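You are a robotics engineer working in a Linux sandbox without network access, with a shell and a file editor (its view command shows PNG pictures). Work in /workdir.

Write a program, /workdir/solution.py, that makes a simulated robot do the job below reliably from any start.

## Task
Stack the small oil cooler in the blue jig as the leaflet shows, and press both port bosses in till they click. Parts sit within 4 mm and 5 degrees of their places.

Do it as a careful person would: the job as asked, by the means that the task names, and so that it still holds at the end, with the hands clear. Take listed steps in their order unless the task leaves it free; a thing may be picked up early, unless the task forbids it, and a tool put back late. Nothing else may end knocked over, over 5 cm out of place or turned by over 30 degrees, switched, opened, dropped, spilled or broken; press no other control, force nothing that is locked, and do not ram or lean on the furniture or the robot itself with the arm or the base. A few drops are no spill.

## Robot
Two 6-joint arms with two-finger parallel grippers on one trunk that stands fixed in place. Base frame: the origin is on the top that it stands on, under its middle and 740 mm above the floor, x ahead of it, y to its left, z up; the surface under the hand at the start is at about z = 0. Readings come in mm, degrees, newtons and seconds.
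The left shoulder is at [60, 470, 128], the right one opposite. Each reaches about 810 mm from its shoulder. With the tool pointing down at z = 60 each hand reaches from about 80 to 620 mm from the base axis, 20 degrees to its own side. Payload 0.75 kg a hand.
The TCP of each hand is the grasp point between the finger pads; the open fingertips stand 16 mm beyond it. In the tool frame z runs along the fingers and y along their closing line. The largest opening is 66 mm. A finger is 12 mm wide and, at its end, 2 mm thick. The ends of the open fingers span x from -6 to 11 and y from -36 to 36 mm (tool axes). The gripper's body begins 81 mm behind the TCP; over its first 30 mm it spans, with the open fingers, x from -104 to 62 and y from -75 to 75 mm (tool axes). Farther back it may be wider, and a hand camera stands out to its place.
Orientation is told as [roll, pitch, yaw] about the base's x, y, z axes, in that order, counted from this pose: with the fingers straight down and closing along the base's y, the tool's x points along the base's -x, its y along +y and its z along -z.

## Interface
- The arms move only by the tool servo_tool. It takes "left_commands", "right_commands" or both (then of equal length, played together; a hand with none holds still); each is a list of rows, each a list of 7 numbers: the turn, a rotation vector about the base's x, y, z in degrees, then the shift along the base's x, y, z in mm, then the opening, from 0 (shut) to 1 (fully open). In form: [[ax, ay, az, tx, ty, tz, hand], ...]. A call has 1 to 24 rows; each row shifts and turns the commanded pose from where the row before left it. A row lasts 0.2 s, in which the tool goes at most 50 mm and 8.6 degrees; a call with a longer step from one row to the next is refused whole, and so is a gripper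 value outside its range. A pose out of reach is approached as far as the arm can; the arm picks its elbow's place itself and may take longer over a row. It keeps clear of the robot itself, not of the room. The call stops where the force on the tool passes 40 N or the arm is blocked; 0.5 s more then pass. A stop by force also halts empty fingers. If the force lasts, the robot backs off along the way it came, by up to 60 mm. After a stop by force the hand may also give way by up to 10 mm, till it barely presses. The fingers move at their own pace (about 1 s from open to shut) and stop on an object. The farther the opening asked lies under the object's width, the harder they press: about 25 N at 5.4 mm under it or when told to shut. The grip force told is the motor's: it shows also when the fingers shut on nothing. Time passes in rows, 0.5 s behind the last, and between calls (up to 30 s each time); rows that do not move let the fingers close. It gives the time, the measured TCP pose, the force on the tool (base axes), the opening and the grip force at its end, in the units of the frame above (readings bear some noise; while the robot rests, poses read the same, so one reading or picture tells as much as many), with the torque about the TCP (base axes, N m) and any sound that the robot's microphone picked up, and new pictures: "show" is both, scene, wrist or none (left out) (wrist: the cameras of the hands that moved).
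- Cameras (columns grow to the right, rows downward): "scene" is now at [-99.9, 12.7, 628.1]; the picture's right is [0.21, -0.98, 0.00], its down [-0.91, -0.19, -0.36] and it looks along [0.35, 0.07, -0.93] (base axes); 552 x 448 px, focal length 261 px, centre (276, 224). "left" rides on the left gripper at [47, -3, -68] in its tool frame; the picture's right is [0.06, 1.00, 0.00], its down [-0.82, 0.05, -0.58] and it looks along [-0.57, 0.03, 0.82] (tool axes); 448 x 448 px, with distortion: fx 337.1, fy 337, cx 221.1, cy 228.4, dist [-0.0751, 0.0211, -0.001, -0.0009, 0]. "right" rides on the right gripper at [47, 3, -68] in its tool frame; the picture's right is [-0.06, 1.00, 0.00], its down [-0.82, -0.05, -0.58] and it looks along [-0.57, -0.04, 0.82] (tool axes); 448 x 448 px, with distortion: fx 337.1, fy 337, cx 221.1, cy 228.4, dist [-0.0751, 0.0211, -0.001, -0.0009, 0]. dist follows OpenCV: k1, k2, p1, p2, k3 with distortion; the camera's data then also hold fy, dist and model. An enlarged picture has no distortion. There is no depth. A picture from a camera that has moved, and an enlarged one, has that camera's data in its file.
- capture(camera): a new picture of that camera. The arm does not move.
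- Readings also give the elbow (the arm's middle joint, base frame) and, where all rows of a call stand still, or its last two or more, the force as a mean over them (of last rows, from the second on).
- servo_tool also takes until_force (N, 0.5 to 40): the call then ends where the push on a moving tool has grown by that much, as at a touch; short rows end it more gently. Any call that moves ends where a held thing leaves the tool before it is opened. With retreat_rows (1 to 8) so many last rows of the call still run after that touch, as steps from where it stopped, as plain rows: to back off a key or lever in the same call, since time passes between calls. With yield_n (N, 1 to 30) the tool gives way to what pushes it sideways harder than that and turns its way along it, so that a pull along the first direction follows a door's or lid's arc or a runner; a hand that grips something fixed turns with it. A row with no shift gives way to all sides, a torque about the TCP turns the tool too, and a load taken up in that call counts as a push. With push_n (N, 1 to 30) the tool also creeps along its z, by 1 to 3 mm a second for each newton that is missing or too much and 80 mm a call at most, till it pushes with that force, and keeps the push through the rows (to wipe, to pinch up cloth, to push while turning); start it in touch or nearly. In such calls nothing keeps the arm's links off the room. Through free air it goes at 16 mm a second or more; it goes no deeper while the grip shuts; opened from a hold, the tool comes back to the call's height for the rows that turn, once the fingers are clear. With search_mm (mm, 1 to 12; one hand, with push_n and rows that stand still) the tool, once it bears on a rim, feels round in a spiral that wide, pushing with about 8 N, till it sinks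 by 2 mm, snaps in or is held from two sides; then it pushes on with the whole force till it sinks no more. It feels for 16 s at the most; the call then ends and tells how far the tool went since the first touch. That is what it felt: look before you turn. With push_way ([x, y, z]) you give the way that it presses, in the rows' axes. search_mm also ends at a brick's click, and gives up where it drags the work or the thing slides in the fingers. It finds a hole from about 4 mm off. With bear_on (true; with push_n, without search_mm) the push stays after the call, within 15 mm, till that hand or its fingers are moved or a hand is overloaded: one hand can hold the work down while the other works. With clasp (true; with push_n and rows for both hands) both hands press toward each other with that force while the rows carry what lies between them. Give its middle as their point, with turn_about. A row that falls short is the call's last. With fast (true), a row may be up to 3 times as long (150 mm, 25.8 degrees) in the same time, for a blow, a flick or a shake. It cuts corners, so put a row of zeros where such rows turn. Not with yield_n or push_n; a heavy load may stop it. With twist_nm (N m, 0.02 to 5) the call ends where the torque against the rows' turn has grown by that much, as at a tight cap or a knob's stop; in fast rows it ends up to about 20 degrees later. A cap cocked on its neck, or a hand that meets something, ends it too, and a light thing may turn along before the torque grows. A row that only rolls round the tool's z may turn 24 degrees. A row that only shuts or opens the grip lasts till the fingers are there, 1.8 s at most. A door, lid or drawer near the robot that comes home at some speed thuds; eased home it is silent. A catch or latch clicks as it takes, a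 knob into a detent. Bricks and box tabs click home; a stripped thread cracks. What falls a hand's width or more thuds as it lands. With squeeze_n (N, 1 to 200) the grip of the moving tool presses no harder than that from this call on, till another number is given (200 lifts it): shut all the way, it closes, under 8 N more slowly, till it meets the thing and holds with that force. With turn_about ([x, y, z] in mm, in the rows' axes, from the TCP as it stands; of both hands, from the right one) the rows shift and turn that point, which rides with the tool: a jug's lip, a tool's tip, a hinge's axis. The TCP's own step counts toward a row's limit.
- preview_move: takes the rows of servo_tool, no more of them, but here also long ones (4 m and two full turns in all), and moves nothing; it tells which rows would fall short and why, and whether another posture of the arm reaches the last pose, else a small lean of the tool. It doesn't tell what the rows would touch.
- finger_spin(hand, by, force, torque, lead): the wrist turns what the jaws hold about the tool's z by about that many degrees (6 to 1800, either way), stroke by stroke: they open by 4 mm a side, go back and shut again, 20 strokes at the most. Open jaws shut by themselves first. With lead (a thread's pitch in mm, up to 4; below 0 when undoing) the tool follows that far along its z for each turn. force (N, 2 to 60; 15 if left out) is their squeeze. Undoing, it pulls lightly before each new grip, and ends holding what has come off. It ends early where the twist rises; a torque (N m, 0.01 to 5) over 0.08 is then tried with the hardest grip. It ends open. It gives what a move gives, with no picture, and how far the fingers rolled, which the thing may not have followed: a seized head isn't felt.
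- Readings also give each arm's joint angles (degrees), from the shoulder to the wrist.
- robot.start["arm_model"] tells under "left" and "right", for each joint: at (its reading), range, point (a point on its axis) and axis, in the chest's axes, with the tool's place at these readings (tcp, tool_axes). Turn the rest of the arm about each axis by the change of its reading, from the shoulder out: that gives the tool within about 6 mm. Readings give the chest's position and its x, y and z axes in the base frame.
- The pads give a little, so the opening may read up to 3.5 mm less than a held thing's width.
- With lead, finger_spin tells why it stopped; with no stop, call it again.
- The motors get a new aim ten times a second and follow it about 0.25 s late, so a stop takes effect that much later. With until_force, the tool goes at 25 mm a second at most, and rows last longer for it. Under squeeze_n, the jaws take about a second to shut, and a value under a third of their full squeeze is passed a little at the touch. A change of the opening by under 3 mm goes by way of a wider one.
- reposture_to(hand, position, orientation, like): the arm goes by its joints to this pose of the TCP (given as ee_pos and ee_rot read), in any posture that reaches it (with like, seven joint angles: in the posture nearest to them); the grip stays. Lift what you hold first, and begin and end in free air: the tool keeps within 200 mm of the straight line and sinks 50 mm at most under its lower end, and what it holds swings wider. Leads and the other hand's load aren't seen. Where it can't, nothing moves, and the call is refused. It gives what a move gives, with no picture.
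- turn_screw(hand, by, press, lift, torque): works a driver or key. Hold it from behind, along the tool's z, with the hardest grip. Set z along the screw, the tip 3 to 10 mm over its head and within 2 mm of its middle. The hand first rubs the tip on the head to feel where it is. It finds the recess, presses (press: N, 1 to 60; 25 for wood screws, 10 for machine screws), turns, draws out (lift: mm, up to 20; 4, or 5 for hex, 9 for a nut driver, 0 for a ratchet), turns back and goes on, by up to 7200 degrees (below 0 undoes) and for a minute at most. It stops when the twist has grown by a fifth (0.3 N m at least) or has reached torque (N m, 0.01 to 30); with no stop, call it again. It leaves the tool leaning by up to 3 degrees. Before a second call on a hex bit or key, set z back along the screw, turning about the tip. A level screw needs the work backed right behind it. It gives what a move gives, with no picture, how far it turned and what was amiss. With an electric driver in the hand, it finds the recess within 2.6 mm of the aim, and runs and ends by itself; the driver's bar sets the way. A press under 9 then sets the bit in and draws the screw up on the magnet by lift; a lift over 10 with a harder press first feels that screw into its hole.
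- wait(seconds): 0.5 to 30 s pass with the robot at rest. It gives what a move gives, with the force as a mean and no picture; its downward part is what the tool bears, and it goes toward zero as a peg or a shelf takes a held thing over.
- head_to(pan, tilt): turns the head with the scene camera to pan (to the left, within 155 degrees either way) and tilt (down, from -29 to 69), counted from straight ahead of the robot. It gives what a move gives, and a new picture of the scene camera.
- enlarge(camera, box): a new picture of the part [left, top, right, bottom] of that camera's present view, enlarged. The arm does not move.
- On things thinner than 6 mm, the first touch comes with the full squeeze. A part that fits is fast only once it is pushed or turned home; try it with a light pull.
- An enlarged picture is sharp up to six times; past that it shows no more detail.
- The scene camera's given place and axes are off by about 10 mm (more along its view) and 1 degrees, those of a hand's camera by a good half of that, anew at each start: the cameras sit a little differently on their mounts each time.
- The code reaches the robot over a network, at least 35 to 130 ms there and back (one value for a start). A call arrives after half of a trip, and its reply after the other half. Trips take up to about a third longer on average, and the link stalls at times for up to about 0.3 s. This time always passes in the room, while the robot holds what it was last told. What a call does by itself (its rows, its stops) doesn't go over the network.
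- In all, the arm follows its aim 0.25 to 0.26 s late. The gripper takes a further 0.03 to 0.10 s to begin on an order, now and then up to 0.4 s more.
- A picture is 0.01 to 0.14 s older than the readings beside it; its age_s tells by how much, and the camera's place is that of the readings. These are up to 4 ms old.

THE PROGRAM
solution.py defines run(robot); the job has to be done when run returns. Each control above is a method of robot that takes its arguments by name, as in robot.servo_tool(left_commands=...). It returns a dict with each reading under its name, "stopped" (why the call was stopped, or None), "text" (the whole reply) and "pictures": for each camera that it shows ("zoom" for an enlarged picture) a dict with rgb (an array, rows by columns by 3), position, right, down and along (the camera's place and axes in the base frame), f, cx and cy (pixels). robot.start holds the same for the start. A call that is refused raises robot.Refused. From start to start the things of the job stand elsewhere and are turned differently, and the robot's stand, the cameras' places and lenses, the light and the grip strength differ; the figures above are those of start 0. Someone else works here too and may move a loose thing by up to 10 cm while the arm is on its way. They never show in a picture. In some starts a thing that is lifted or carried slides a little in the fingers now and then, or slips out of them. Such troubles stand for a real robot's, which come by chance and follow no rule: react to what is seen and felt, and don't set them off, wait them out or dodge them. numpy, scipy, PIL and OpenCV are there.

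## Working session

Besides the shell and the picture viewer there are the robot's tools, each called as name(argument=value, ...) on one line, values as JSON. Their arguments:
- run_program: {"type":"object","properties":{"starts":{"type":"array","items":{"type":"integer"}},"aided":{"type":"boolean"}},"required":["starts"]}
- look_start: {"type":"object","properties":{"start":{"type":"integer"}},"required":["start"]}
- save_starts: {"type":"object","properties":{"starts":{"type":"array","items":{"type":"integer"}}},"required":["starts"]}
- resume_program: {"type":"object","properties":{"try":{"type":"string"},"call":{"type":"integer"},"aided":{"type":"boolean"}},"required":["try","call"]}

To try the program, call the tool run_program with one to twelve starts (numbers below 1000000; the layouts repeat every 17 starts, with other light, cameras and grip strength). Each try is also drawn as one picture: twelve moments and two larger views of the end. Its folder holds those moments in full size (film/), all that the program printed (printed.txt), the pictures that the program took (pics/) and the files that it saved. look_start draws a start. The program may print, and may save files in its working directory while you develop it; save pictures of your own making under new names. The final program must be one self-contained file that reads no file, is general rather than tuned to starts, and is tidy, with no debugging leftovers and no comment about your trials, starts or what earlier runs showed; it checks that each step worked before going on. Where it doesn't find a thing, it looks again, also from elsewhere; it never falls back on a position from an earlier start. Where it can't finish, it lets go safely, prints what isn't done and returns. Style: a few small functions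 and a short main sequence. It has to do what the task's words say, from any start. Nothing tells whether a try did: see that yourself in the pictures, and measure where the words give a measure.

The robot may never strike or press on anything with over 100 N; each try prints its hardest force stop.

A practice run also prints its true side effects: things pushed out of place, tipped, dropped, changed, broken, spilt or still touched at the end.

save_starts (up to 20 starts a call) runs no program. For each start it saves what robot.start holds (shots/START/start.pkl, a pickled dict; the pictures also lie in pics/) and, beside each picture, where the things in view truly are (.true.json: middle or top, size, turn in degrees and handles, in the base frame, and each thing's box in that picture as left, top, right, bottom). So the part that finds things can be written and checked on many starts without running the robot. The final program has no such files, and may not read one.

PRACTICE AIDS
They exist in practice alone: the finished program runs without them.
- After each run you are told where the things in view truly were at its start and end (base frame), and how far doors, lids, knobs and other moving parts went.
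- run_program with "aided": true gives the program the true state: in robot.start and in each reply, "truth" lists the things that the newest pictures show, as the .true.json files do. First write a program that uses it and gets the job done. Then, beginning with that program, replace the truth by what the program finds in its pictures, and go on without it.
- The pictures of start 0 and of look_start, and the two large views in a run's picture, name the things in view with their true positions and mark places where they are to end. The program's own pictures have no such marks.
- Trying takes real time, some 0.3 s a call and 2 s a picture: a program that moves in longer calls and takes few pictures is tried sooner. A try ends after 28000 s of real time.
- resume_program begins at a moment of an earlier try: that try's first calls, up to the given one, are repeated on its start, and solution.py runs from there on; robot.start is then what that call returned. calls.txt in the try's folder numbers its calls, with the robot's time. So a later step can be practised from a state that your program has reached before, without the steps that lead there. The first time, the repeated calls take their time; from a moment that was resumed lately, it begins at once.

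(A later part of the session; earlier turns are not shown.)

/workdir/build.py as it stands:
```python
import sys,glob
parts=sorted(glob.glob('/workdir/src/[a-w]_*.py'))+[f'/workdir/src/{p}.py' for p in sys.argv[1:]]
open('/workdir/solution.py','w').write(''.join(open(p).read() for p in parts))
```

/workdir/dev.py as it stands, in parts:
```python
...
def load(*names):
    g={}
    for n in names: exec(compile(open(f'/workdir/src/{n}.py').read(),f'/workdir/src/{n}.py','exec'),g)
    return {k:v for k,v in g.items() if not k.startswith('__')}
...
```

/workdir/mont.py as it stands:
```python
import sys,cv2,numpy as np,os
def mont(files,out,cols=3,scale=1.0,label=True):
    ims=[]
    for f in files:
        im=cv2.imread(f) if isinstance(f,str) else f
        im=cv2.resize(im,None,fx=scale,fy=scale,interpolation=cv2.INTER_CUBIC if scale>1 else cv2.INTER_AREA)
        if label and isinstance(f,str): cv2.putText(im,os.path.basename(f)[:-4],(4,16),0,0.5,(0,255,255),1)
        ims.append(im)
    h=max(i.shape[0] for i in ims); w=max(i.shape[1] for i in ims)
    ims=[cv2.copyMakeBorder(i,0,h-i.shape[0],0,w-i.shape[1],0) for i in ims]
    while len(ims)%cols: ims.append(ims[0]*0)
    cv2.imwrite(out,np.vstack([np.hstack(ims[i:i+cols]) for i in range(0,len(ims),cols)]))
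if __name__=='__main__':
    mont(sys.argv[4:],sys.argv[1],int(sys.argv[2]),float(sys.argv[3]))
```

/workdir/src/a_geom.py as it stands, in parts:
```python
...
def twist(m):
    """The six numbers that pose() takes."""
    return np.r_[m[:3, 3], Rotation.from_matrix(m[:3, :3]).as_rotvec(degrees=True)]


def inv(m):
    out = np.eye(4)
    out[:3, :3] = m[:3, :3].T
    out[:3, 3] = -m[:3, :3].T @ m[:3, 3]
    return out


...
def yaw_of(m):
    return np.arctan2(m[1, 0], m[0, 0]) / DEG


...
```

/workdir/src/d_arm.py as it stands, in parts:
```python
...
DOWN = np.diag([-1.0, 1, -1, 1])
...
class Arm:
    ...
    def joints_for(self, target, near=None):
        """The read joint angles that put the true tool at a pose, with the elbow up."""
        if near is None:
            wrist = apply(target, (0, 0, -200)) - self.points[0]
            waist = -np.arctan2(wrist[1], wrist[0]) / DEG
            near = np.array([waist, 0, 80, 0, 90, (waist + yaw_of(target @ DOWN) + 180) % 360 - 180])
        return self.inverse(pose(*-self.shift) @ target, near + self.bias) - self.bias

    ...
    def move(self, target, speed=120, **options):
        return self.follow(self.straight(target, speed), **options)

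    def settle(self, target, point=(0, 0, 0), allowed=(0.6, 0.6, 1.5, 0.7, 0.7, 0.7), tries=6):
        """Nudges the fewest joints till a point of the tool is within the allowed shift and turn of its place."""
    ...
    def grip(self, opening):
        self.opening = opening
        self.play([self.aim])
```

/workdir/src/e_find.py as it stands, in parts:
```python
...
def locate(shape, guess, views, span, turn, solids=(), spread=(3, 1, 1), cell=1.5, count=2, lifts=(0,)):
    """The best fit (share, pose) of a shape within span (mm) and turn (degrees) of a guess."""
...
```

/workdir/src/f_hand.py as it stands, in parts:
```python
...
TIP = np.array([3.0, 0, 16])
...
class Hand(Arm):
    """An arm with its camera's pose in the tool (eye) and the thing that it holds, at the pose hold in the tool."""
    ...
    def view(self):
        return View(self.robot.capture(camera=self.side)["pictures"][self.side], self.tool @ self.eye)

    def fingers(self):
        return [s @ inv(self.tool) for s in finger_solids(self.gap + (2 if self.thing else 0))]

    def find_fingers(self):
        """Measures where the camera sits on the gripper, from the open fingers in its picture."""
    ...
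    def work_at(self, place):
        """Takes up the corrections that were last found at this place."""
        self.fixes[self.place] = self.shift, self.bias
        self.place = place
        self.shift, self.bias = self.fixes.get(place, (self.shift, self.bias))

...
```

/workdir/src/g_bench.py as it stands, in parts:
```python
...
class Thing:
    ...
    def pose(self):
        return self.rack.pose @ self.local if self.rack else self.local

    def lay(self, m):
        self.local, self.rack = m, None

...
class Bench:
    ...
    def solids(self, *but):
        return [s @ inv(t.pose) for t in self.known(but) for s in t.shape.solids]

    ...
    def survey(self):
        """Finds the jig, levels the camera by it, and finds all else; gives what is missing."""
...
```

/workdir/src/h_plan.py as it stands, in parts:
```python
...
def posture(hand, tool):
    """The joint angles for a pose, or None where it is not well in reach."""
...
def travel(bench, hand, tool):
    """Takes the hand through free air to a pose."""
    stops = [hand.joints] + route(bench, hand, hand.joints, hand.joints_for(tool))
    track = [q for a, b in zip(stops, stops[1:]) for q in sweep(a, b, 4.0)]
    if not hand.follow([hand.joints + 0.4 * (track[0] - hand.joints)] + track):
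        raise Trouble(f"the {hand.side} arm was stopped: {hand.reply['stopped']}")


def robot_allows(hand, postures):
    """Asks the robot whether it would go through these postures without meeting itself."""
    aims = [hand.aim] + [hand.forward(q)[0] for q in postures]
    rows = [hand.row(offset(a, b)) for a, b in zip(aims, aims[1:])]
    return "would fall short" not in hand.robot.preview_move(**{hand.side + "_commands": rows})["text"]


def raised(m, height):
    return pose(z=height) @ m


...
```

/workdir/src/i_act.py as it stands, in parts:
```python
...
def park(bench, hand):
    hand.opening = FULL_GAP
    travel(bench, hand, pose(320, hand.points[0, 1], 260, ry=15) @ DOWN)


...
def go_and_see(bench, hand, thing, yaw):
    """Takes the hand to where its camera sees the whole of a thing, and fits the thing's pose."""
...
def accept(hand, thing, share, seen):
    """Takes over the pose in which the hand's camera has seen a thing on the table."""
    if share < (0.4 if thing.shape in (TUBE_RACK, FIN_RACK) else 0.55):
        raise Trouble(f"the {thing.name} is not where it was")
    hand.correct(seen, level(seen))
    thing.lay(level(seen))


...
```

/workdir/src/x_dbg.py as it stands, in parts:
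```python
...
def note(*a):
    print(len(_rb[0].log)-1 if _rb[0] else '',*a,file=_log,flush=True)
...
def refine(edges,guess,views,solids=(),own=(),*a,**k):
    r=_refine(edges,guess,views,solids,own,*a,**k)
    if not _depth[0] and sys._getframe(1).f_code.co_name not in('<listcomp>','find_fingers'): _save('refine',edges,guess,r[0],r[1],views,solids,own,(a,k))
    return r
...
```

run_program(starts=[0,14])

```text
start 0: the program ran to its end; ended at 313 s after 174 calls; force stops 0; side effects: none; picture: runs/013_start0/film.png
truly, at the start (base frame, mm): lower tank middle [97.0, 307.0, 15.0], turned 78.0 degrees; flat tube middle [250.0, 270.0, 64.0], turned -75.0 degrees; flat tube middle [258.0, 241.0, 64.0], turned -75.0 degrees; flat tube middle [266.0, 212.0, 64.0], turned -75.0 degrees; flat tube middle [274.0, 183.0, 64.0], turned -75.0 degrees; flat tube middle [281.0, 154.0, 64.0], turned -75.0 degrees; flat tube middle [289.0, 125.0, 64.0], turned -75.0 degrees; side plate middle [243.0, 297.0, 64.0], turned -75.0 degrees; side plate middle [297.0, 94.0, 64.0], turned -75.0 degrees; fin strip middle [293.0, -88.0, 46.0], turned -90.0 degrees; fin strip middle [293.0, -118.0, 46.0], turned -90.0 degrees; fin strip middle [293.0, -148.0, 46.0], turned -90.0 degrees; fin strip middle [293.0, -178.0, 46.0], turned -90.0 degrees; fin strip middle [293.0, -208.0, 46.0], turned -90.0 degrees; fin strip middle [293.0, -238.0, 46.0], turned -90.0 degrees; fin strip middle [293.0, -268.0, 46.0], turned -90.0 degrees
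truly, at the end (base frame, mm): lower tank middle [101.0, 308.0, 15.0], turned 76.0 degrees; flat tube middle [250.0, 270.0, 64.0], turned -75.0 degrees; flat tube middle [258.0, 241.0, 64.0], turned -75.0 degrees; flat tube middle [266.0, 212.0, 64.0], turned -75.0 degrees; flat tube middle [274.0, 183.0, 64.0], turned -75.0 degrees; flat tube middle [281.0, 154.0, 64.0], turned -75.0 degrees; flat tube middle [289.0, 125.0, 64.0], turned -75.0 degrees; side plate middle [243.0, 297.0, 64.0], turned -75.0 degrees; side plate middle [297.0, 94.0, 64.0], turned -75.0 degrees; fin strip middle [293.0, -88.0, 46.0], turned -90.0 degrees; fin strip middle [293.0, -118.0, 46.0], turned -90.0 degrees; fin strip middle [293.0, -148.0, 46.0], turned -90.0 degrees; fin strip middle [293.0, -178.0, 46.0], turned -90.0 degrees; fin strip middle [293.0, -208.0, 46.0], turned -90.0 degrees; fin strip middle [293.0, -238.0, 46.0], turned -90.0 degrees; fin strip middle [293.0, -268.0, 46.0], turned -90.0 degrees
[]
10 24 0 gap 53.6 24.8 closed 0.7 [-0.43  0.28 -0.01  0.12 -0.24  0.  ] world pitch [ 0.12 -0.24]
  lifted 0.77 [ 11.01   0.35   1.47   0.49 -24.1   -0.46] world pitch [  1.25 -24.35] [0.8, -0.3, -3.4]
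  waited 0.77 [ 11.04   0.36   1.48   0.51 -24.17  -0.45] world pitch [  1.16 -24.51]
10 14 0 gap 53.6 24.7 closed 0.69 [-0.03  0.36 -0.4   0.23 -0.26  0.2 ] world pitch [ 0.23 -0.26]
  lifted 0.76 [  8.14   0.41   0.96   0.45 -23.65   0.29] world pitch [  0.41 -23.02] [-0.7, -1.0, -4.3]
  waited 0.76 [  8.18   0.42   0.96   0.46 -23.8    0.31] world pitch [  0.2  -23.26]
10 5 0 gap 53.9 25.1 closed 0.67 [-0.06 -0.14 -0.23  0.23 -0.26  0.05] world pitch [ 0.23 -0.26]
  lifted 0.71 [  4.47  -0.18   0.28   0.18 -25.21  -0.54] world pitch [  0.82 -24.78] [3.3, -0.8, -6.8]
  waited 0.7 [  4.52  -0.19   0.27   0.17 -25.45  -0.56] world pitch [  0.82 -25.11]
10 24 6 gap 53.6 25.0 closed 0.72 [ 0.19 -0.33 -0.58  0.07 -0.28  0.02] world pitch [ 0.07 -0.28]
  lifted 0.77 [ 11.19  -0.09  -1.41   0.63 -22.03  -0.07] world pitch [  0.78 -21.58] [1.2, -1.7, -6.6]
  waited 0.78 [ 11.26  -0.12  -1.41   0.56 -22.18  -0.08] world pitch [  0.81 -21.83]
10 24 -6 gap 0.0 19.5 closed 0.64 [-0.24  0.14 -1.    0.37  0.46  0.09] world pitch [0.37 0.45]
  lifted 0.36 [ 5.35  0.8  -8.2   0.13 -6.5   0.79] world pitch [-0.27 -6.53] [1.2, -2.0, -1.6]
  waited 0.35 [ 5.98  0.92 -8.01  0.1  -7.79  0.97] world pitch [-0.32 -7.91]
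10 5 6 gap 53.7 25.5 closed 0.63 [-0.97 -0.15  0.06 -0.19 -0.24 -0.24] world pitch [-0.19 -0.24]
  lifted 0.72 [  2.04  -0.1   -1.61   0.08 -16.79  -0.08] world pitch [  0.09 -16.97] [-1.0, 0.6, -5.7]
  waited 0.72 [  2.18  -0.1   -1.68   0.08 -17.53  -0.1 ] world pitch [ -0.02 -17.81]
25 24 0 gap 0.1 19.8 closed 0.74 [-0.37 -0.9  -0.28  0.72  0.06  0.04] world pitch [0.72 0.06]
  lifted 0.34 [-3.25  5.7  -3.   -1.88 -0.86  8.05] world pitch [-0.2 -0.7] [1.3, -1.3, -2.2]
  waited 0.45 [-4.11  5.84 -4.08 -1.98 -0.88  8.87] world pitch [-0.18 -0.88]
25 5 0 gap 0.0 17.6 closed 0.78 [-0.55 -0.07  0.21 -0.04  0.28  0.22] world pitch [-0.04  0.28]
  lifted 0.25 [ 3.08  0.91 -1.19  0.04 12.56 -1.48] world pitch [-10.58  13.02] [-2.1, 4.2, -0.5]
  waited 0.29 [ 2.45  1.8  -2.1  -0.59 12.67 -1.95] world pitch [-10.74  13.09]

start 14: the program ran to its end; ended at 227 s after 125 calls; force stops 0; side effects: none; picture: runs/013_start14/film.png
truly, at the start (base frame, mm): lower tank middle [119.0, 310.0, 15.0], turned 74.0 degrees; flat tube middle [306.0, 195.0, 64.0], turned -91.0 degrees; flat tube middle [305.0, 165.0, 64.0], turned -91.0 degrees; flat tube middle [304.0, 135.0, 64.0], turned -91.0 degrees; flat tube middle [304.0, 105.0, 64.0], turned -91.0 degrees; flat tube middle [303.0, 75.0, 64.0], turned -91.0 degrees; flat tube middle [302.0, 45.0, 64.0], turned -91.0 degrees; side plate middle [307.0, 223.0, 64.0], turned -91.0 degrees; side plate middle [301.0, 13.0, 64.0], turned -91.0 degrees; fin strip middle [245.0, -290.0, 46.0], turned -90.0 degrees; fin strip middle [245.0, -320.0, 46.0], turned -90.0 degrees; fin strip middle [245.0, -350.0, 46.0], turned -90.0 degrees; fin strip middle [245.0, -380.0, 46.0], turned -90.0 degrees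; fin strip middle [245.0, -410.0, 46.0], turned -90.0 degrees; fin strip middle [245.0, -440.0, 46.0], turned -90.0 degrees; fin strip middle [245.0, -470.0, 46.0], turned -90.0 degrees
truly, at the end (base frame, mm): lower tank middle [110.0, 314.0, 15.0], turned 79.0 degrees; flat tube middle [306.0, 195.0, 64.0], turned -91.0 degrees; flat tube middle [305.0, 165.0, 64.0], turned -91.0 degrees; flat tube middle [304.0, 135.0, 64.0], turned -91.0 degrees; flat tube middle [304.0, 105.0, 64.0], turned -91.0 degrees; flat tube middle [303.0, 75.0, 64.0], turned -91.0 degrees; flat tube middle [302.0, 45.0, 64.0], turned -91.0 degrees; side plate middle [307.0, 223.0, 64.0], turned -91.0 degrees; side plate middle [301.0, 13.0, 64.0], turned -91.0 degrees; fin strip middle [245.0, -290.0, 46.0], turned -90.0 degrees; fin strip middle [245.0, -320.0, 46.0], turned -90.0 degrees; fin strip middle [245.0, -350.0, 46.0], turned -90.0 degrees; fin strip middle [245.0, -380.0, 46.0], turned -90.0 degrees; fin strip middle [245.0, -410.0, 46.0], turned -90.0 degrees; fin strip middle [245.0, -440.0, 46.0], turned -90.0 degrees; fin strip middle [245.0, -470.0, 46.0], turned -90.0 degrees
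[]
10 24 0 gap 53.6 27.2 closed 0.76 [-0.15  0.14 -0.62 -0.15 -0.08  0.04] world pitch [-0.15 -0.08]
  lifted 0.46 [-10.91  -0.29   0.49  -0.78  24.43   0.46] world pitch [-0.58 23.95] [2.6, -1.2, -3.8]
  waited 0.47 [-10.91  -0.3    0.49  -0.8   24.43   0.46] world pitch [-0.49 24.06]
10 14 0 gap 53.5 27.4 closed 0.73 [-0.06  0.14 -0.46  0.05 -0.28 -0.04] world pitch [ 0.05 -0.28]
  lifted 0.41 [-8.29 -0.34 -0.23 -0.78 24.27  0.15] world pitch [-0.63 24.31] [1.4, -1.2, -5.1]
  waited 0.39 [-8.59 -0.46 -0.25 -0.97 24.71  0.08] world pitch [-1.04 24.65]
10 5 0 gap 53.7 28.2 closed 0.71 [ 0.04  0.09 -0.63 -0.04 -0.38  0.19] world pitch [-0.05 -0.38]
  lifted 0.35 [-5.11 -0.76 -0.74 -2.25 24.91  0.21] world pitch [-2.9  25.44] [3.2, 0.2, -5.9]
  waited 0.44 [-6.78 -0.56 -0.2  -0.46 24.84 -0.22] world pitch [-1.23 25.37]
10 24 6 gap 53.6 27.7 closed 0.76 [-0.03 -0.27 -0.53 -0.09 -0.16  0.06] world pitch [-0.09 -0.16]
  lifted 0.41 [-10.57  -1.02   1.53  -1.    24.16   0.3 ] world pitch [-0.6  22.89] [1.0, 2.1, -19.0]
  waited 0.44 [-10.53  -1.12   1.28  -1.39  24.22   0.35] world pitch [-1.09 23.05]
10 24 -6 gap 53.6 28.2 closed 0.76 [ 0.04  0.1  -0.24 -0.06 -0.18  0.04] world pitch [-0.06 -0.18]
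  lifted 0.48 [-10.49  -0.35  -1.74  -0.79  22.83   0.92] world pitch [-0.88 23.16] [0.6, -2.6, -5.4]
  waited 0.45 [-10.64  -0.44  -1.8   -0.95  23.03   0.87] world pitch [-0.96 23.37]
10 5 6 gap 54.1 28.0 closed 0.73 [-0.15  0.03 -0.38 -0.1  -0.32  0.22] world pitch [-0.1  -0.31]
  lifted 0.41 [-7.75 -0.42  4.02 -0.55 26.91 -0.28] world pitch [-1.05 27.44] [5.6, -4.0, -6.2]
  waited 0.48 [-10.32  -0.05   5.77  -0.07  26.55   0.11] world pitch [-0.44 27.09]
25 24 0 gap 53.6 28.6 closed 0.6 [ 0.44 -0.1  -0.46 -0.1  -0.4   0.09] world pitch [-0.1 -0.4]
  lifted 0.45 [-10.98  -0.83  -0.81  -0.94  23.28  -0.09] world pitch [-1.2  23.91] [1.1, -0.6, -7.5]
  waited 0.46 [-11.06  -0.82  -0.78  -0.95  23.41  -0.09] world pitch [-1.12 24.14]
25 5 0 gap 53.8 27.9 closed 0.56 [-0.1  -0.03 -0.35 -0.09 -0.41  0.26] world pitch [-0.09 -0.41]
  lifted 0.3 [-8.97 -0.31  1.1  -0.82 27.34  1.36] world pitch [-0.79 27.8 ] [1.0, 0.9, -6.8]
  waited 0.26 [-2.   -2.61 -2.68 -3.22 27.28 -3.06] world pitch [-4.51 27.47]
```

```bash
cd /workdir; ls runs/013_start0/pics/*left.png | wc -l; python3 - <<'EOF'
from mont import mont
import glob
f=sorted(glob.glob('runs/013_start0/pics/*left.png'))
print([x[-12:-9] for x in f])
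g=sorted(glob.glob('runs/013_start14/pics/*left.png'))
mont(f[3:6]+f[19:22]+f[27:30]+g[3:6],'tmp/a.png',6,0.65)
EOF
python3 - <<'EOF'
import pickle
L=pickle.load(open('/workdir/runs/013_start0/log.pkl','rb'))
for i,(n,k,r) in enumerate(L):
    if 85<i<112 and 'left_ee_pos' in r: print(i,n,len(k.get('left_commands',[])),r['time'],r['left_ee_pos'],r['left_finger_gap'],r['left_grip_force'],r['left_wrist_force'])
print(L[30][2]['text'])
EOF
```

```text
35
['000', '002', '016', '018', '023', '026', '029', '035', '044', '046', '049', '055', '061', '064', '067', '073', '078', '080', '083', '089', '100', '103', '105', '113', '127', '129', '131', '137', '156', '159', '162', '171', '190', '195', '197']
86 servo_tool 12 151.3 [89.2, 326.3, 46.8] 0.0 19.0 [0.0, -0.6, 0.4]
87 servo_tool 1 152.9 [89.0, 324.1, 47.5] 65.7 0.0 [-0.3, -1.5, 3.8]
88 servo_tool 9 155.3 [92.4, 315.1, 87.5] 65.9 0.1 [1.1, -0.1, -1.0]
89 servo_tool 24 160.8 [90.4, 302.0, 76.1] 65.9 0.1 [1.4, -4.2, 0.1]
90 servo_tool 4 162.2 [89.1, 308.9, 69.2] 65.9 0.1 [2.3, -5.2, 0.6]
92 servo_tool 8 164.6 [97.4, 306.6, 51.6] 65.9 0.1 [-1.7, 0.1, 0.5]
93 servo_tool 4 166.0 [98.7, 304.3, 49.5] 65.9 0.1 [-1.0, 2.6, 0.3]
94 servo_tool 4 167.5 [98.7, 300.1, 51.4] 65.9 0.0 [0.0, 2.8, -1.7]
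95 servo_tool 4 168.9 [99.8, 297.5, 50.9] 65.9 0.0 [1.5, -1.7, 0.1]
96 servo_tool 4 170.4 [101.7, 296.4, 51.4] 65.9 0.0 [-0.6, 0.9, -1.2]
97 servo_tool 9 172.8 [100.7, 302.6, 26.8] 65.9 0.0 [0.6, -1.4, 1.9]
98 servo_tool 4 174.2 [100.1, 297.3, 26.6] 65.9 0.0 [-0.1, -1.4, 2.6]
99 servo_tool 4 175.7 [101.1, 297.2, 24.2] 65.9 0.1 [1.0, -4.6, -0.9]
100 servo_tool 4 177.1 [100.7, 297.2, 22.0] 65.9 0.1 [0.7, 0.9, -1.7]
101 servo_tool 4 178.7 [101.4, 296.0, 20.7] 65.9 0.1 [-1.2, 1.4, 1.8]
102 servo_tool 1 180.2 [101.6, 295.7, 20.8] 53.7 25.5 [-1.7, 3.4, -0.9]
104 servo_tool 9 183.1 [104.9, 284.4, 51.7] 53.7 25.1 [-1.0, 0.6, -5.7]
106 wait 0 188.1 [105.7, 283.9, 52.8] 53.7 24.6 [-0.2, 0.0, -6.5]
108 servo_tool 11 191.3 [100.1, 300.7, 21.2] 53.7 25.1 [-2.5, 0.3, 8.0]
109 servo_tool 1 192.3 [100.6, 300.6, 21.3] 65.8 0.2 [-1.2, -1.6, 3.2]
110 servo_tool 9 194.7 [104.0, 287.0, 61.2] 65.8 0.0 [-0.1, -1.7, -2.5]
111 servo_tool 11 197.6 [109.7, 309.6, 63.6] 65.8 0.1 [2.0, -2.9, 0.6]
time: 60.0
left_ee_pos: [95.9, 306.5, 29.3]
left_ee_rot: [0.5, -9.6, -105.4]
left_wrist_force: [0.7, -2.5, 0.8]
left_torque: [0.09, 0.0, -0.03]
left_finger_gap: 66.0
left_grip_force: 0.1
left_joint angles: [71.7, -28.6, 0.0, 158.8, 7.4, 41.8, -38.9]
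left_elbow: [29.6, 557.4, 417.0]
right_ee_pos: [319.0, -470.4, 260.5]
right_ee_rot: [0.1, 14.6, -0.2]
right_wrist_force: [0.6, -0.2, -0.2]
right_torque: [0.01, -0.04, 0.01]
right_finger_gap: 66.1
right_grip_force: 0.1
right_joint angles: [-0.2, -9.3, 0.0, 95.4, 0.1, 108.5, 0.0]
right_elbow: [70.0, -469.0, 432.1]
left joints allow a turn about the tool's z of: [0.0, -60.0]
chest position: [0.2, 0.0, 128.1]
chest axes: [[1.0, 0.0, 0.0], [0.0, 1.0, 0.0], [0.0, 0.0, 1.0]]
head pan, tilt: [0.0, 68.8]
```

View /workdir/tmp/a.png

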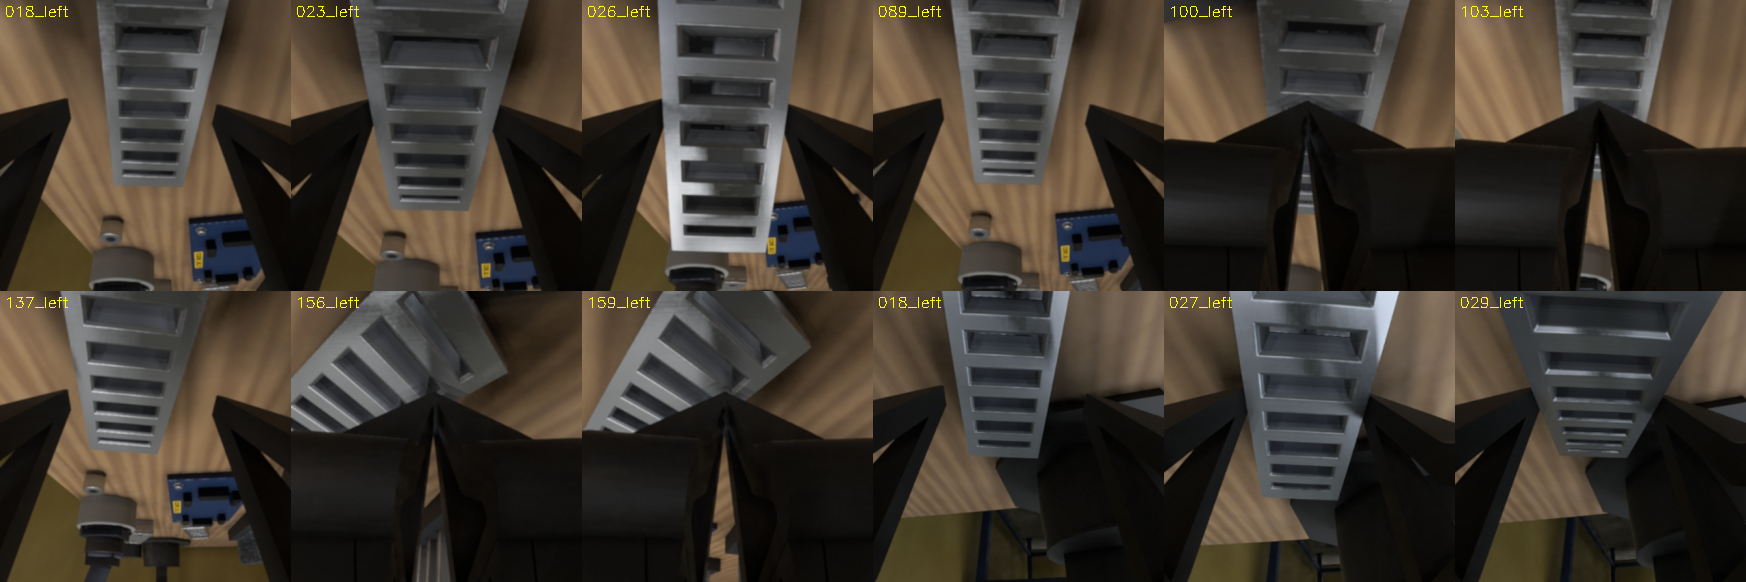

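```bash
cd /workdir; python3 - <<'EOF'
import pickle,numpy as np
res=pickle.load(open('tmp/sv.pkl','rb'))
for n in sorted(res):
    print(n,' '.join(f"{k}({m[0,3]:.0f},{m[1,3]:.0f},{np.degrees(np.arctan2(m[1,0],m[0,0])):.0f})" for k,m in res[n].items()))
EOF
```

```text
0 b1(24,116,-0) b2(207,480,-0) head(179,-253,100) cover(28,-208,71) jig(178,-10,-90) tank(104,296,78) fins(301,-187,90) rack(277,188,105)
1 b1(196,180,-0) head(204,-222,92) tank(169,337,85) b2(90,356,-0) cover(48,-255,105) jig(165,7,-88) rack(294,249,85) fins(315,-288,89)
2 b1(-48,310,-0) b2(252,121,-0) cover(-38,-209,105) tank(13,169,176) head(86,-272,74) jig(118,-38,-91) rack(161,246,90) fins(206,-365,86)
3 head(126,-223,103) tank(60,160,61) b1(164,367,-0) b2(191,424,-0) cover(20,-167,99) jig(175,-9,-90) rack(275,226,99) fins(259,-290,92)
4 b1(-18,101,-0) cover(-44,-230,94) b2(389,167,-0) tank(50,280,88) head(46,-298,93) jig(122,-45,-90) fins(201,-328,102) rack(204,271,87)
5 b1(92,159,-0) b2(262,74,-0) head(153,-225,93) tank(20,188,86) cover(39,-261,57) jig(173,15,-90) rack(248,287,90) fins(432,-132,87)
6 b1(-24,235,-0) b2(227,47,-0) cover(-10,-245,118) head(105,-257,83) tank(75,286,98) jig(118,-49,-89) rack(225,263,78) fins(219,-288,83)
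7 tank(9,253,75) b1(308,145,-0) head(148,-252,84) cover(27,-158,123) b2(78,30,0) jig(163,57,-90) fins(280,-156,82) rack(240,347,96)
8 b1(167,299,-0) tank(94,209,157) b2(84,-37,0) head(171,-263,121) cover(37,-210,91) jig(178,-7,-91) rack(314,207,86) fins(318,-262,86)
9 head(143,-213,64) b1(332,30,-0) tank(164,299,58) b2(329,98,-0) cover(36,-211,85) jig(189,-4,-90) rack(309,283,103) fins(294,-296,72)
10 b1(24,295,-0) b2(84,333,-0) tank(21,197,25) head(4,-232,96) cover(321,-232,36) jig(120,-0,-90) rack(204,320,80) fins(182,-268,83)
11 head(100,-222,84) tank(57,282,16) b1(338,304,-0) b2(323,392,-0) cover(-17,-252,92) jig(119,-1,-90) rack(210,289,90) fins(212,-289,78)
12 b1(60,301,-0) b2(4,110,-0) head(124,-251,91) tank(256,-7,89) jig(153,8,-90) cover(21,-283,120) fins(232,-240,76) rack(212,332,82)
13 b1(-7,298,0) b2(-57,126,0) head(101,-282,36) tank(57,182,102) cover(-25,-209,90) jig(131,-39,-90) rack(222,167,120) fins(244,-334,94)
14 b1(174,93,-0) b2(29,270,-0) head(90,-274,126) cover(337,-168,100) tank(131,302,74) jig(183,-109,-90) rack(317,112,89) fins(261,-390,90)
15 b1(57,280,-0) tank(93,158,34) b2(291,77,-0) head(164,-259,83) jig(174,-9,-90) cover(32,-284,77) rack(307,298,94) fins(294,-274,103)
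16 b1(23,164,-0) head(154,-296,84) b2(364,283,-0) tank(84,300,136) cover(42,-257,95) jig(178,-64,-90) fins(287,-236,74) rack(237,227,85)
```

```bash
cd /workdir; cat > src/x_exp.py <<'EOF'

def run(robot):
    bench, hands = Bench(robot), [Hand(robot, side) for side in ("left", "right")]
    for hand in hands:
        park(bench, hand); hand.find_fingers()
    print([t.name for t in bench.survey()])
    for hand,thing,gz in ((hands[0],bench.tank,12),(hands[1],bench.header,3),(hands[1],bench.cover,12)):
      try:
        shape=thing.shape
        if (thing.pose[1,0]>0)==(hand.side=='left'): thing.lay(thing.pose@pose(rz=180))
        hand.work_at(thing)
        accept(hand, thing, *go_and_see(bench, hand, thing, yaw_of(thing.pose)))
        print(thing.name,twist(thing.pose)[[0,1,5]])
        def pitch_now():
            v=hand.view(); best=(0,0,0)
            for a in range(-30,31,5):
                g=hand.tool@hand.hold@pose(off,0,gz)@pose(ry=a)@pose(-off,0,-gz)
                m,s,_=refine(shape.edges,g,[v],hand.fingers(),shape.solids,(4,2,3,1,4,2),blur=2.5)
                if s>best[0]: best=(s,m)
            return round(best[0],2),twist(inv(hand.tool@hand.hold)@best[1])[4].round(1)
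        for pitch,off in ((5,0),(5,12),(5,-12),(5,28),(5,-28)):
            grasp=pose(off,0,gz,ry=-pitch)@DOWN@pose(*-TIP)
            q=posture(hand,thing.pose@grasp)
            if q is None or not robot_allows(hand,[hand.joints_for(raised(thing.pose@grasp,50)),q]): print('  no',off); continue
            travel(bench,hand,raised(thing.pose@grasp,shape.size[2]+22-gz))
            accept(hand, thing, *locate(shape, thing.pose, [hand.view()], 9, 5, hand.fingers() + bench.solids(thing), (4, 1, 1), 1.0))
            tool=thing.pose@grasp
            hand.move(raised(tool,shape.size[2]+6-gz),60); hand.settle(raised(tool,shape.size[2]+6-gz),TIP,(1.2,1.2,3,1,1,1))
            hand.move(tool,50); hand.settle(tool,TIP,(.9,.9,1.2,.7,.7,.7))
            hand.grip(0); hand.thing,hand.hold=thing,inv(hand.tool)@thing.pose
            hand.move(raised(tool,25),50); a=pitch_now()
            hand.note(robot.wait(seconds=3)); print('  off',off,'gap',hand.gap,*a,'later',*pitch_now(),hand.reply[hand.side+'_wrist_force'][2],hand.reply[hand.side+'_torque'])
            hand.move(tool,30,free=False); hand.grip(66); hand.thing=None; hand.move(raised(tool,45),60)
        park(bench,hand)
      except Trouble as e: print(e)
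EOF
python3 build.py x_exp x_dbg
```

```text
(no output)
```

run_program(starts=[9,15,16])

```text
start 9: the program ran to its end; ended at 199 s after 118 calls; force stops 1, the hardest at 51 N; side effects: none; picture: runs/014_start9/film.png
truly, at the start (base frame, mm): lower tank middle [146.0, 303.0, 15.0], turned -122.0 degrees; flat tube middle [276.0, 361.0, 64.0], turned -77.0 degrees; flat tube middle [283.0, 332.0, 64.0], turned -77.0 degrees; flat tube middle [290.0, 303.0, 64.0], turned -77.0 degrees; flat tube middle [296.0, 273.0, 64.0], turned -77.0 degrees; flat tube middle [303.0, 244.0, 64.0], turned -77.0 degrees; flat tube middle [310.0, 215.0, 64.0], turned -77.0 degrees; side plate middle [270.0, 388.0, 64.0], turned -77.0 degrees; side plate middle [317.0, 184.0, 64.0], turned -77.0 degrees; fin strip middle [303.0, -207.0, 46.0], turned -108.0 degrees; fin strip middle [294.0, -236.0, 46.0], turned -108.0 degrees; fin strip middle [285.0, -264.0, 46.0], turned -108.0 degrees; fin strip middle [275.0, -293.0, 46.0], turned -108.0 degrees; fin strip middle [266.0, -321.0, 46.0], turned -108.0 degrees; fin strip middle [257.0, -350.0, 46.0], turned -108.0 degrees; fin strip middle [247.0, -379.0, 46.0], turned -108.0 degrees
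truly, at the end (base frame, mm): lower tank middle [123.0, 311.0, 15.0], turned -124.0 degrees; flat tube middle [276.0, 361.0, 64.0], turned -77.0 degrees; flat tube middle [283.0, 332.0, 64.0], turned -77.0 degrees; flat tube middle [290.0, 303.0, 64.0], turned -77.0 degrees; flat tube middle [296.0, 273.0, 64.0], turned -77.0 degrees; flat tube middle [303.0, 244.0, 64.0], turned -77.0 degrees; flat tube middle [310.0, 215.0, 64.0], turned -77.0 degrees; side plate middle [270.0, 388.0, 64.0], turned -77.0 degrees; side plate middle [317.0, 184.0, 64.0], turned -77.0 degrees; fin strip middle [303.0, -207.0, 46.0], turned -108.0 degrees; fin strip middle [294.0, -236.0, 46.0], turned -108.0 degrees; fin strip middle [285.0, -264.0, 46.0], turned -108.0 degrees; fin strip middle [275.0, -293.0, 46.0], turned -108.0 degrees; fin strip middle [266.0, -321.0, 46.0], turned -108.0 degrees; fin strip middle [257.0, -350.0, 46.0], turned -108.0 degrees; fin strip middle [247.0, -379.0, 46.0], turned -108.0 degrees
[]
lower tank [ 156.89  310.99 -122.16]
  off 0 gap 53.5 0.7 -0.2 later 0.71 -0.2 -4.5 [-0.03, -0.06, -0.03]
  off 12 gap 0.0 0.33 -35.2 later 0.31 -36.2 -0.3 [-0.02, -0.06, -0.01]
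the lower tank is not where it was
header plate [ 119.2  -207.59   66.57]
  off 0 gap 53.5 0.69 0.6 later 0.69 0.6 -2.1 [-0.02, -0.01, 0.0]
  off 12 gap 53.6 0.66 0.4 later 0.67 0.5 -2.4 [0.05, 0.0, 0.0]
  off -12 gap 53.7 0.68 0.4 later 0.67 0.4 -2.6 [-0.01, 0.04, -0.01]
  off 28 gap 53.4 0.67 0.7 later 0.67 0.6 -5.1 [0.15, -0.04, 0.0]
  off -28 gap 53.5 0.71 0.3 later 0.7 0.3 -3.1 [-0.01, 0.03, 0.01]
no view of the upper tank

start 15: the program ran to its end; ended at 269 s after 164 calls; force stops 0; side effects: none; picture: runs/014_start15/film.png
truly, at the start (base frame, mm): lower tank middle [93.0, 170.0, 15.0], turned -146.0 degrees; flat tube middle [301.0, 382.0, 64.0], turned -86.0 degrees; flat tube middle [303.0, 352.0, 64.0], turned -86.0 degrees; flat tube middle [305.0, 322.0, 64.0], turned -86.0 degrees; flat tube middle [307.0, 292.0, 64.0], turned -86.0 degrees; flat tube middle [309.0, 262.0, 64.0], turned -86.0 degrees; flat tube middle [311.0, 232.0, 64.0], turned -86.0 degrees; side plate middle [299.0, 409.0, 64.0], turned -86.0 degrees; side plate middle [313.0, 200.0, 64.0], turned -86.0 degrees; fin strip middle [267.0, -176.0, 46.0], turned -77.0 degrees; fin strip middle [274.0, -206.0, 46.0], turned -77.0 degrees; fin strip middle [280.0, -235.0, 46.0], turned -77.0 degrees; fin strip middle [287.0, -264.0, 46.0], turned -77.0 degrees; fin strip middle [293.0, -293.0, 46.0], turned -77.0 degrees; fin strip middle [300.0, -323.0, 46.0], turned -77.0 degrees; fin strip middle [306.0, -352.0, 46.0], turned -77.0 degrees
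truly, at the end (base frame, mm): lower tank middle [90.0, 173.0, 15.0], turned -146.0 degrees; flat tube middle [301.0, 382.0, 64.0], turned -86.0 degrees; flat tube middle [303.0, 352.0, 64.0], turned -86.0 degrees; flat tube middle [305.0, 322.0, 64.0], turned -86.0 degrees; flat tube middle [307.0, 292.0, 64.0], turned -86.0 degrees; flat tube middle [309.0, 262.0, 64.0], turned -86.0 degrees; flat tube middle [311.0, 232.0, 64.0], turned -86.0 degrees; side plate middle [299.0, 409.0, 64.0], turned -86.0 degrees; side plate middle [313.0, 200.0, 64.0], turned -86.0 degrees; fin strip middle [267.0, -176.0, 46.0], turned -77.0 degrees; fin strip middle [274.0, -206.0, 46.0], turned -77.0 degrees; fin strip middle [280.0, -235.0, 46.0], turned -77.0 degrees; fin strip middle [287.0, -264.0, 46.0], turned -77.0 degrees; fin strip middle [293.0, -293.0, 46.0], turned -77.0 degrees; fin strip middle [300.0, -323.0, 46.0], turned -77.0 degrees; fin strip middle [306.0, -352.0, 46.0], turned -77.0 degrees
[]
lower tank [  75.99  158.44 -143.74]
  off 0 gap 53.5 0.68 -0.2 later 0.66 -0.2 -4.0 [0.07, 0.0, -0.04]
  off 12 gap 53.6 0.64 -0.2 later 0.65 -0.2 -4.3 [-0.04, -0.02, 0.01]
  off -12 gap 53.4 0.64 -0.2 later 0.64 -0.2 -3.7 [-0.02, -0.06, 0.02]
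  off 28 gap 53.3 0.63 -0.1 later 0.62 -0.1 -3.9 [-0.05, 0.04, -0.01]
  off -28 gap 53.3 0.64 -0.2 later 0.64 -0.2 -3.9 [0.03, -0.06, 0.05]
header plate [ 152.05 -243.75   85.15]
  off 0 gap 53.6 0.74 0.5 later 0.73 0.5 -3.0 [0.05, -0.07, -0.01]
  off 12 gap 53.6 0.72 0.7 later 0.72 0.7 -3.2 [0.03, -0.02, -0.02]
  off -12 gap 53.8 0.74 0.7 later 0.74 0.7 -3.1 [0.1, -0.06, -0.04]
  off 28 gap 53.6 0.72 0.5 later 0.72 0.6 -3.8 [0.0, -0.04, 0.06]
  off -28 gap 53.5 0.77 0.6 later 0.76 0.6 -3.5 [0.03, 0.05, -0.03]
no view of the upper tank

start 16: the program ran to its end; ended at 168 s after 105 calls; force stops 0; side effects: none; picture: runs/014_start16/film.png
truly, at the start (base frame, mm): lower tank middle [77.0, 314.0, 15.0], turned -45.0 degrees; flat tube middle [237.0, 316.0, 64.0], turned -95.0 degrees; flat tube middle [234.0, 286.0, 64.0], turned -95.0 degrees; flat tube middle [231.0, 256.0, 64.0], turned -95.0 degrees; flat tube middle [229.0, 226.0, 64.0], turned -95.0 degrees; flat tube middle [226.0, 196.0, 64.0], turned -95.0 degrees; flat tube middle [223.0, 166.0, 64.0], turned -95.0 degrees; side plate middle [239.0, 344.0, 64.0], turned -95.0 degrees; side plate middle [220.0, 134.0, 64.0], turned -95.0 degrees; fin strip middle [304.0, -136.0, 46.0], turned -106.0 degrees; fin strip middle [295.0, -165.0, 46.0], turned -106.0 degrees; fin strip middle [287.0, -194.0, 46.0], turned -106.0 degrees; fin strip middle [278.0, -223.0, 46.0], turned -106.0 degrees; fin strip middle [270.0, -251.0, 46.0], turned -106.0 degrees; fin strip middle [261.0, -280.0, 46.0], turned -106.0 degrees; fin strip middle [253.0, -309.0, 46.0], turned -106.0 degrees
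truly, at the end (base frame, mm): lower tank middle [72.0, 311.0, 15.0], turned -42.0 degrees; flat tube middle [237.0, 316.0, 64.0], turned -95.0 degrees; flat tube middle [234.0, 286.0, 64.0], turned -95.0 degrees; flat tube middle [231.0, 256.0, 64.0], turned -95.0 degrees; flat tube middle [229.0, 226.0, 64.0], turned -95.0 degrees; flat tube middle [226.0, 196.0, 64.0], turned -95.0 degrees; flat tube middle [223.0, 166.0, 64.0], turned -95.0 degrees; side plate middle [239.0, 344.0, 64.0], turned -95.0 degrees; side plate middle [220.0, 134.0, 64.0], turned -95.0 degrees; fin strip middle [304.0, -136.0, 46.0], turned -106.0 degrees; fin strip middle [295.0, -165.0, 46.0], turned -106.0 degrees; fin strip middle [287.0, -194.0, 46.0], turned -106.0 degrees; fin strip middle [278.0, -223.0, 46.0], turned -106.0 degrees; fin strip middle [270.0, -251.0, 46.0], turned -106.0 degrees; fin strip middle [261.0, -280.0, 46.0], turned -106.0 degrees; fin strip middle [253.0, -309.0, 46.0], turned -106.0 degrees
[]
lower tank [ 73.65 301.76 -46.81]
  off 0 gap 0.0 0.2 25.0 later 0.22 24.8 1.2 [-0.04, 0.02, -0.02]
  off 12 gap 0.1 0.84 0.0 later 0.75 -1.3 0.9 [0.16, -0.03, 0.01]
  off -12 gap 0.0 0.43 0.2 later 0.43 0.0 0.7 [0.0, -0.02, 0.02]
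Traceback (most recent call last):
  File "solution.py", line 1073, in run
    try: _run(rb)
         ~~~~^^^^
  File "solution.py", line 1037, in run
    hand.move(raised(tool,25),50); a=pitch_now()
                                     ~~~~~~~~~^^
  File "solution.py", line 1026, in pitch_now
    return round(best[0],2),twist(inv(hand.tool@hand.hold)@best[1])[4].round(1)
                                  ~~~~~~~~~~~~~~~~~~~~~~~~^~~~~~~~
ValueError: matmul: Input operand 1 does not have enough dimensions (has 0, gufunc core with signature (n?,k),(k,m?)->(n?,m?) requires 1)
```

```bash
cd /workdir; python3 - <<'EOF'
import pickle,numpy as np
for run,a,b in (('014_start9',14,46),('014_start16',10,30),('013_start14',16,27)):
    L=pickle.load(open(f'/workdir/runs/{run}/log.pkl','rb')); print(run)
    for i,(n,k,r) in enumerate(L):
        if a<i<b and 'left_ee_pos' in r and n!='capture':
            extra=[l for l in r['text'].split('\n') if not l.startswith(('time','left_','right_','chest','head pan'))]
            print(i,len(k.get('left_commands',[])),r['time'],r['left_ee_pos'],r['left_finger_gap'],r['left_wrist_force'],np.round(r['left_joint angles']).astype(int)[[0,1,3,4,5,6]],r['stopped'],' '.join(extra)[:110])
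EOF
ls runs/013_start14/film; python3 mont.py tmp/a.png 3 1.0 runs/013_start14/film/0[2-4]* runs/014_start9/film/0[2-4]*
```

```text
014_start9
15 7 32.0 [148.2, 302.9, 54.5] 66.2 [1.5, -0.3, 1.1] [ 60 -23 148   3  53 -66] None left joints allow a turn about the tool's z of: [110.0, -240.0]
16 8 34.4 [146.9, 303.4, 30.0] 66.2 [1.0, -2.0, -0.1] [ 60 -19 151   4  46 -67] None left joints allow a turn about the tool's z of: [100.0, -240.0]
17 4 35.8 [146.7, 301.7, 30.1] 66.2 [1.0, -1.2, -0.3] [ 60 -19 151   4  46 -68] None left joints allow a turn about the tool's z of: [100.0, -240.0]
18 3 37.0 [147.2, 302.1, 30.0] 66.2 [1.5, -2.2, -2.0] [ 60 -19 151   4  46 -67] None left joints allow a turn about the tool's z of: [100.0, -240.0]
19 1 38.5 [147.3, 301.9, 29.8] 53.7 [2.1, -0.3, 0.6] [ 60 -19 151   4  46 -67] None left joints allow a turn about the tool's z of: [100.0, -240.0]
20 8 40.7 [147.0, 303.8, 55.0] 53.5 [0.3, 0.1, -4.6] [ 60 -24 149   3  53 -65] None left joints allow a turn about the tool's z of: [110.0, -240.0]
22 0 44.6 [147.3, 303.3, 55.5] 53.5 [0.4, 0.4, -4.5] [ 60 -24 149   3  53 -65] None 
24 10 47.5 [147.2, 302.5, 30.1] 53.5 [-3.1, 0.8, 3.2] [ 60 -19 151   4  46 -67] None left joints allow a turn about the tool's z of: [100.0, -240.0]
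25 1 49.3 [147.4, 302.6, 30.1] 66.0 [0.6, -0.2, -0.3] [ 60 -19 151   4  46 -67] None left joints allow a turn about the tool's z of: [100.0, -240.0]
26 9 51.7 [149.4, 302.3, 75.5] 66.0 [-1.0, -0.6, -2.6] [ 60 -26 146   3  58 -65] None left joints allow a turn about the tool's z of: [110.0, -240.0]
28 7 53.8 [141.3, 292.0, 67.7] 66.0 [-0.5, 1.8, -2.2] [ 63 -23 146   3  56 -62] None left joints allow a turn about the tool's z of: [110.0, -230.0]
30 7 56.0 [141.0, 292.0, 54.3] 66.0 [0.3, -1.2, 1.3] [ 63 -22 148   3  52 -63] None left joints allow a turn about the tool's z of: [110.0, -230.0]
31 8 58.2 [139.2, 292.7, 29.9] 66.0 [-1.0, 0.1, 0.9] [ 63 -18 150   4  45 -64] None left joints allow a turn about the tool's z of: [110.0, -240.0]
32 4 59.6 [140.3, 293.1, 30.0] 66.0 [0.3, -1.3, -0.1] [ 63 -18 150   4  45 -64] None left joints allow a turn about the tool's z of: [110.0, -240.0]
33 1 61.3 [140.5, 293.0, 30.0] 53.5 [0.1, -1.6, -0.3] [ 63 -18 150   4  45 -64] None left joints allow a turn about the tool's z of: [110.0, -240.0]
34 8 63.5 [142.0, 292.1, 56.5] 0.0 [-0.4, 0.5, 0.3] [ 63 -22 147   3  52 -62] stopped in row 8 (left hand): the held thing left the tool; the commanded pose is now the measured one left joints allow a turn about the tool's z of: [110.0, -230.0] stopped in row 8 (left hand): the held thing l
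36 0 67.4 [142.1, 292.0, 56.6] 0.0 [-0.8, 0.3, -0.3] [ 63 -22 147   3  53 -62] None 
38 10 69.3 [147.5, 283.9, 47.3] 0.0 [-1.1, 1.0, 0.3] [ 64 -21 148   2  47 -61] stopped in row 6 (left hand): the force on the tool passed its limit at 51 N (the readings are from after the stop); the commanded pose is now the measured one left joints allow a turn about the tool's z of: [110.0, -230.0] stops so far: 1, the hardest at 51 N stopped i
39 1 70.9 [148.9, 282.7, 49.8] 65.6 [3.2, -0.9, 8.5] [ 64 -21 148   2  47 -60] None left joints allow a turn about the tool's z of: [110.0, -230.0] stops so far: 1, the hardest at 51 N
40 8 73.1 [144.6, 291.2, 73.1] 66.2 [0.1, 0.1, -1.2] [ 64 -25 145   1  56 -60] None left joints allow a turn about the tool's z of: [110.0, -230.0] stops so far: 1, the hardest at 51 N
42 8 75.5 [156.0, 313.4, 70.8] 66.2 [1.3, -1.9, -0.1] [ 56 -27 147   2  57 -68] None left joints allow a turn about the tool's z of: [100.0, -240.0] stops so far: 1, the hardest at 51 N
45 0 81.1 [155.6, 313.8, 70.6] 66.2 [1.3, -1.2, 0.4] [ 56 -27 147   2  57 -68] None right joints allow a turn about the tool's z of: [160.0, -180.0] stops so far: 1, the hardest at 51 N
014_start16
11 6 27.3 [26.5, 362.1, 247.2] 66.0 [-0.3, -1.6, 1.3] [ 94 -44 123   8 107  51] None left joints allow a turn about the tool's z of: [220.0, -120.0]
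14 13 30.9 [78.2, 313.6, 70.1] 66.0 [1.0, 0.2, 0.4] [ 87 -35 152  -3  59  41] None left joints allow a turn about the tool's z of: [80.0, -30.0]
16 7 33.1 [74.5, 310.1, 53.8] 66.0 [1.0, -0.1, -1.2] [ 90 -32 155  -5  53  45] None left joints allow a turn about the tool's z of: [70.0, -10.0]
17 4 34.5 [74.5, 309.6, 54.1] 66.0 [-0.3, -2.1, 0.0] [ 90 -33 155  -5  53  45] None left joints allow a turn about the tool's z of: [70.0, -10.0]
18 8 35.7 [74.6, 309.6, 44.6] 66.0 [0.6, 0.8, 3.4] [ 90 -31 156  -5  50  46] None left hand out of reach, approached as far as the arm can: row 3 (row 3: the arm would meet the robot's body; s
19 4 36.7 [75.0, 316.0, 45.2] 65.7 [1.2, -7.8, -3.4] [ 90 -31 156  -6  52  46] None left hand out of reach, approached as far as the arm can: row 2 (row 2: the arm would meet the robot's body; s
20 4 37.5 [75.1, 316.9, 45.6] 65.7 [1.4, -9.8, -4.5] [ 90 -31 156  -6  52  46] None left hand out of reach, approached as far as the arm can: row 1 (row 1: the arm would meet the robot's body; s
21 4 38.3 [75.5, 317.7, 46.5] 65.7 [-0.2, -9.6, -2.1] [ 90 -32 156  -6  52  46] None left hand out of reach, approached as far as the arm can: row 1 (row 1: the arm would meet the robot's body; s
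22 4 39.1 [75.5, 317.7, 46.6] 65.7 [0.0, -7.8, -1.7] [ 90 -32 156  -6  52  46] None left hand out of reach, approached as far as the arm can: row 1 (row 1: the arm would meet the robot's body; s
23 4 40.0 [75.4, 317.8, 46.6] 65.8 [0.0, -8.6, -2.1] [ 90 -32 156  -6  52  46] None left hand out of reach, approached as far as the arm can: row 1 (row 1: the arm would meet the robot's body; s
24 4 40.8 [75.4, 317.8, 46.7] 65.8 [0.1, -8.0, -4.3] [ 90 -32 156  -6  52  46] None left hand out of reach, approached as far as the arm can: row 1 (row 1: the arm would meet the robot's body; s
25 1 42.3 [75.5, 319.4, 46.5] 53.5 [0.8, -3.9, -1.0] [ 90 -32 156  -5  53  45] None left joints allow a turn about the tool's z of: [50.0, 0.0]
26 7 43.5 [76.8, 321.5, 61.3] 4.3 [0.1, -0.3, 1.0] [ 89 -34 154  -5  58  45] stopped in row 4 (left hand): the held thing left the tool; the commanded pose is now the measured one left joints allow a turn about the tool's z of: [220.0, -130.0] stopped in row 4 (left hand): the held thing l
28 0 47.4 [77.0, 322.3, 60.9] 0.0 [-0.8, -0.4, 1.2] [ 89 -34 154  -5  58  45] None 
013_start14
17 4 36.0 [124.5, 312.1, 58.1] 65.9 [-0.3, 1.4, 2.0] [ 75 -19 145  -7  63 154] None left joints allow a turn about the tool's z of: [330.0, -20.0]
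18 4 37.3 [123.9, 313.0, 53.3] 65.9 [0.9, -0.1, 1.2] [ 75 -18 145  -7  63 153] None left joints allow a turn about the tool's z of: [320.0, -20.0]
19 7 39.3 [123.0, 314.4, 41.7] 65.9 [0.0, -1.5, 0.7] [ 75 -16 147  -7  60 154] None left joints allow a turn about the tool's z of: [330.0, -20.0]
20 4 40.7 [123.3, 312.7, 41.2] 65.9 [0.2, -3.2, -1.6] [ 75 -16 147  -7  59 154] None left joints allow a turn about the tool's z of: [320.0, -20.0]
21 1 42.4 [123.6, 313.0, 41.2] 53.6 [0.3, -4.0, -0.5] [ 75 -16 147  -7  59 154] None left joints allow a turn about the tool's z of: [320.0, -20.0]
23 9 45.1 [124.6, 312.2, 75.5] 53.6 [2.6, -1.2, -3.8] [ 75 -21 143  -6  68 152] None left joints allow a turn about the tool's z of: [320.0, -20.0]
25 0 50.1 [124.3, 311.8, 76.3] 53.6 [0.0, 0.6, -4.7] [ 75 -21 143  -6  68 152] None 
00_0s.png
01_23s.png
02_35s.png
03_57s.png
04_74s.png
05_88s.png
06_105s.png
07_118s.png
08_145s.png
09_173s.png
10_196s.png
11_227s.png
```

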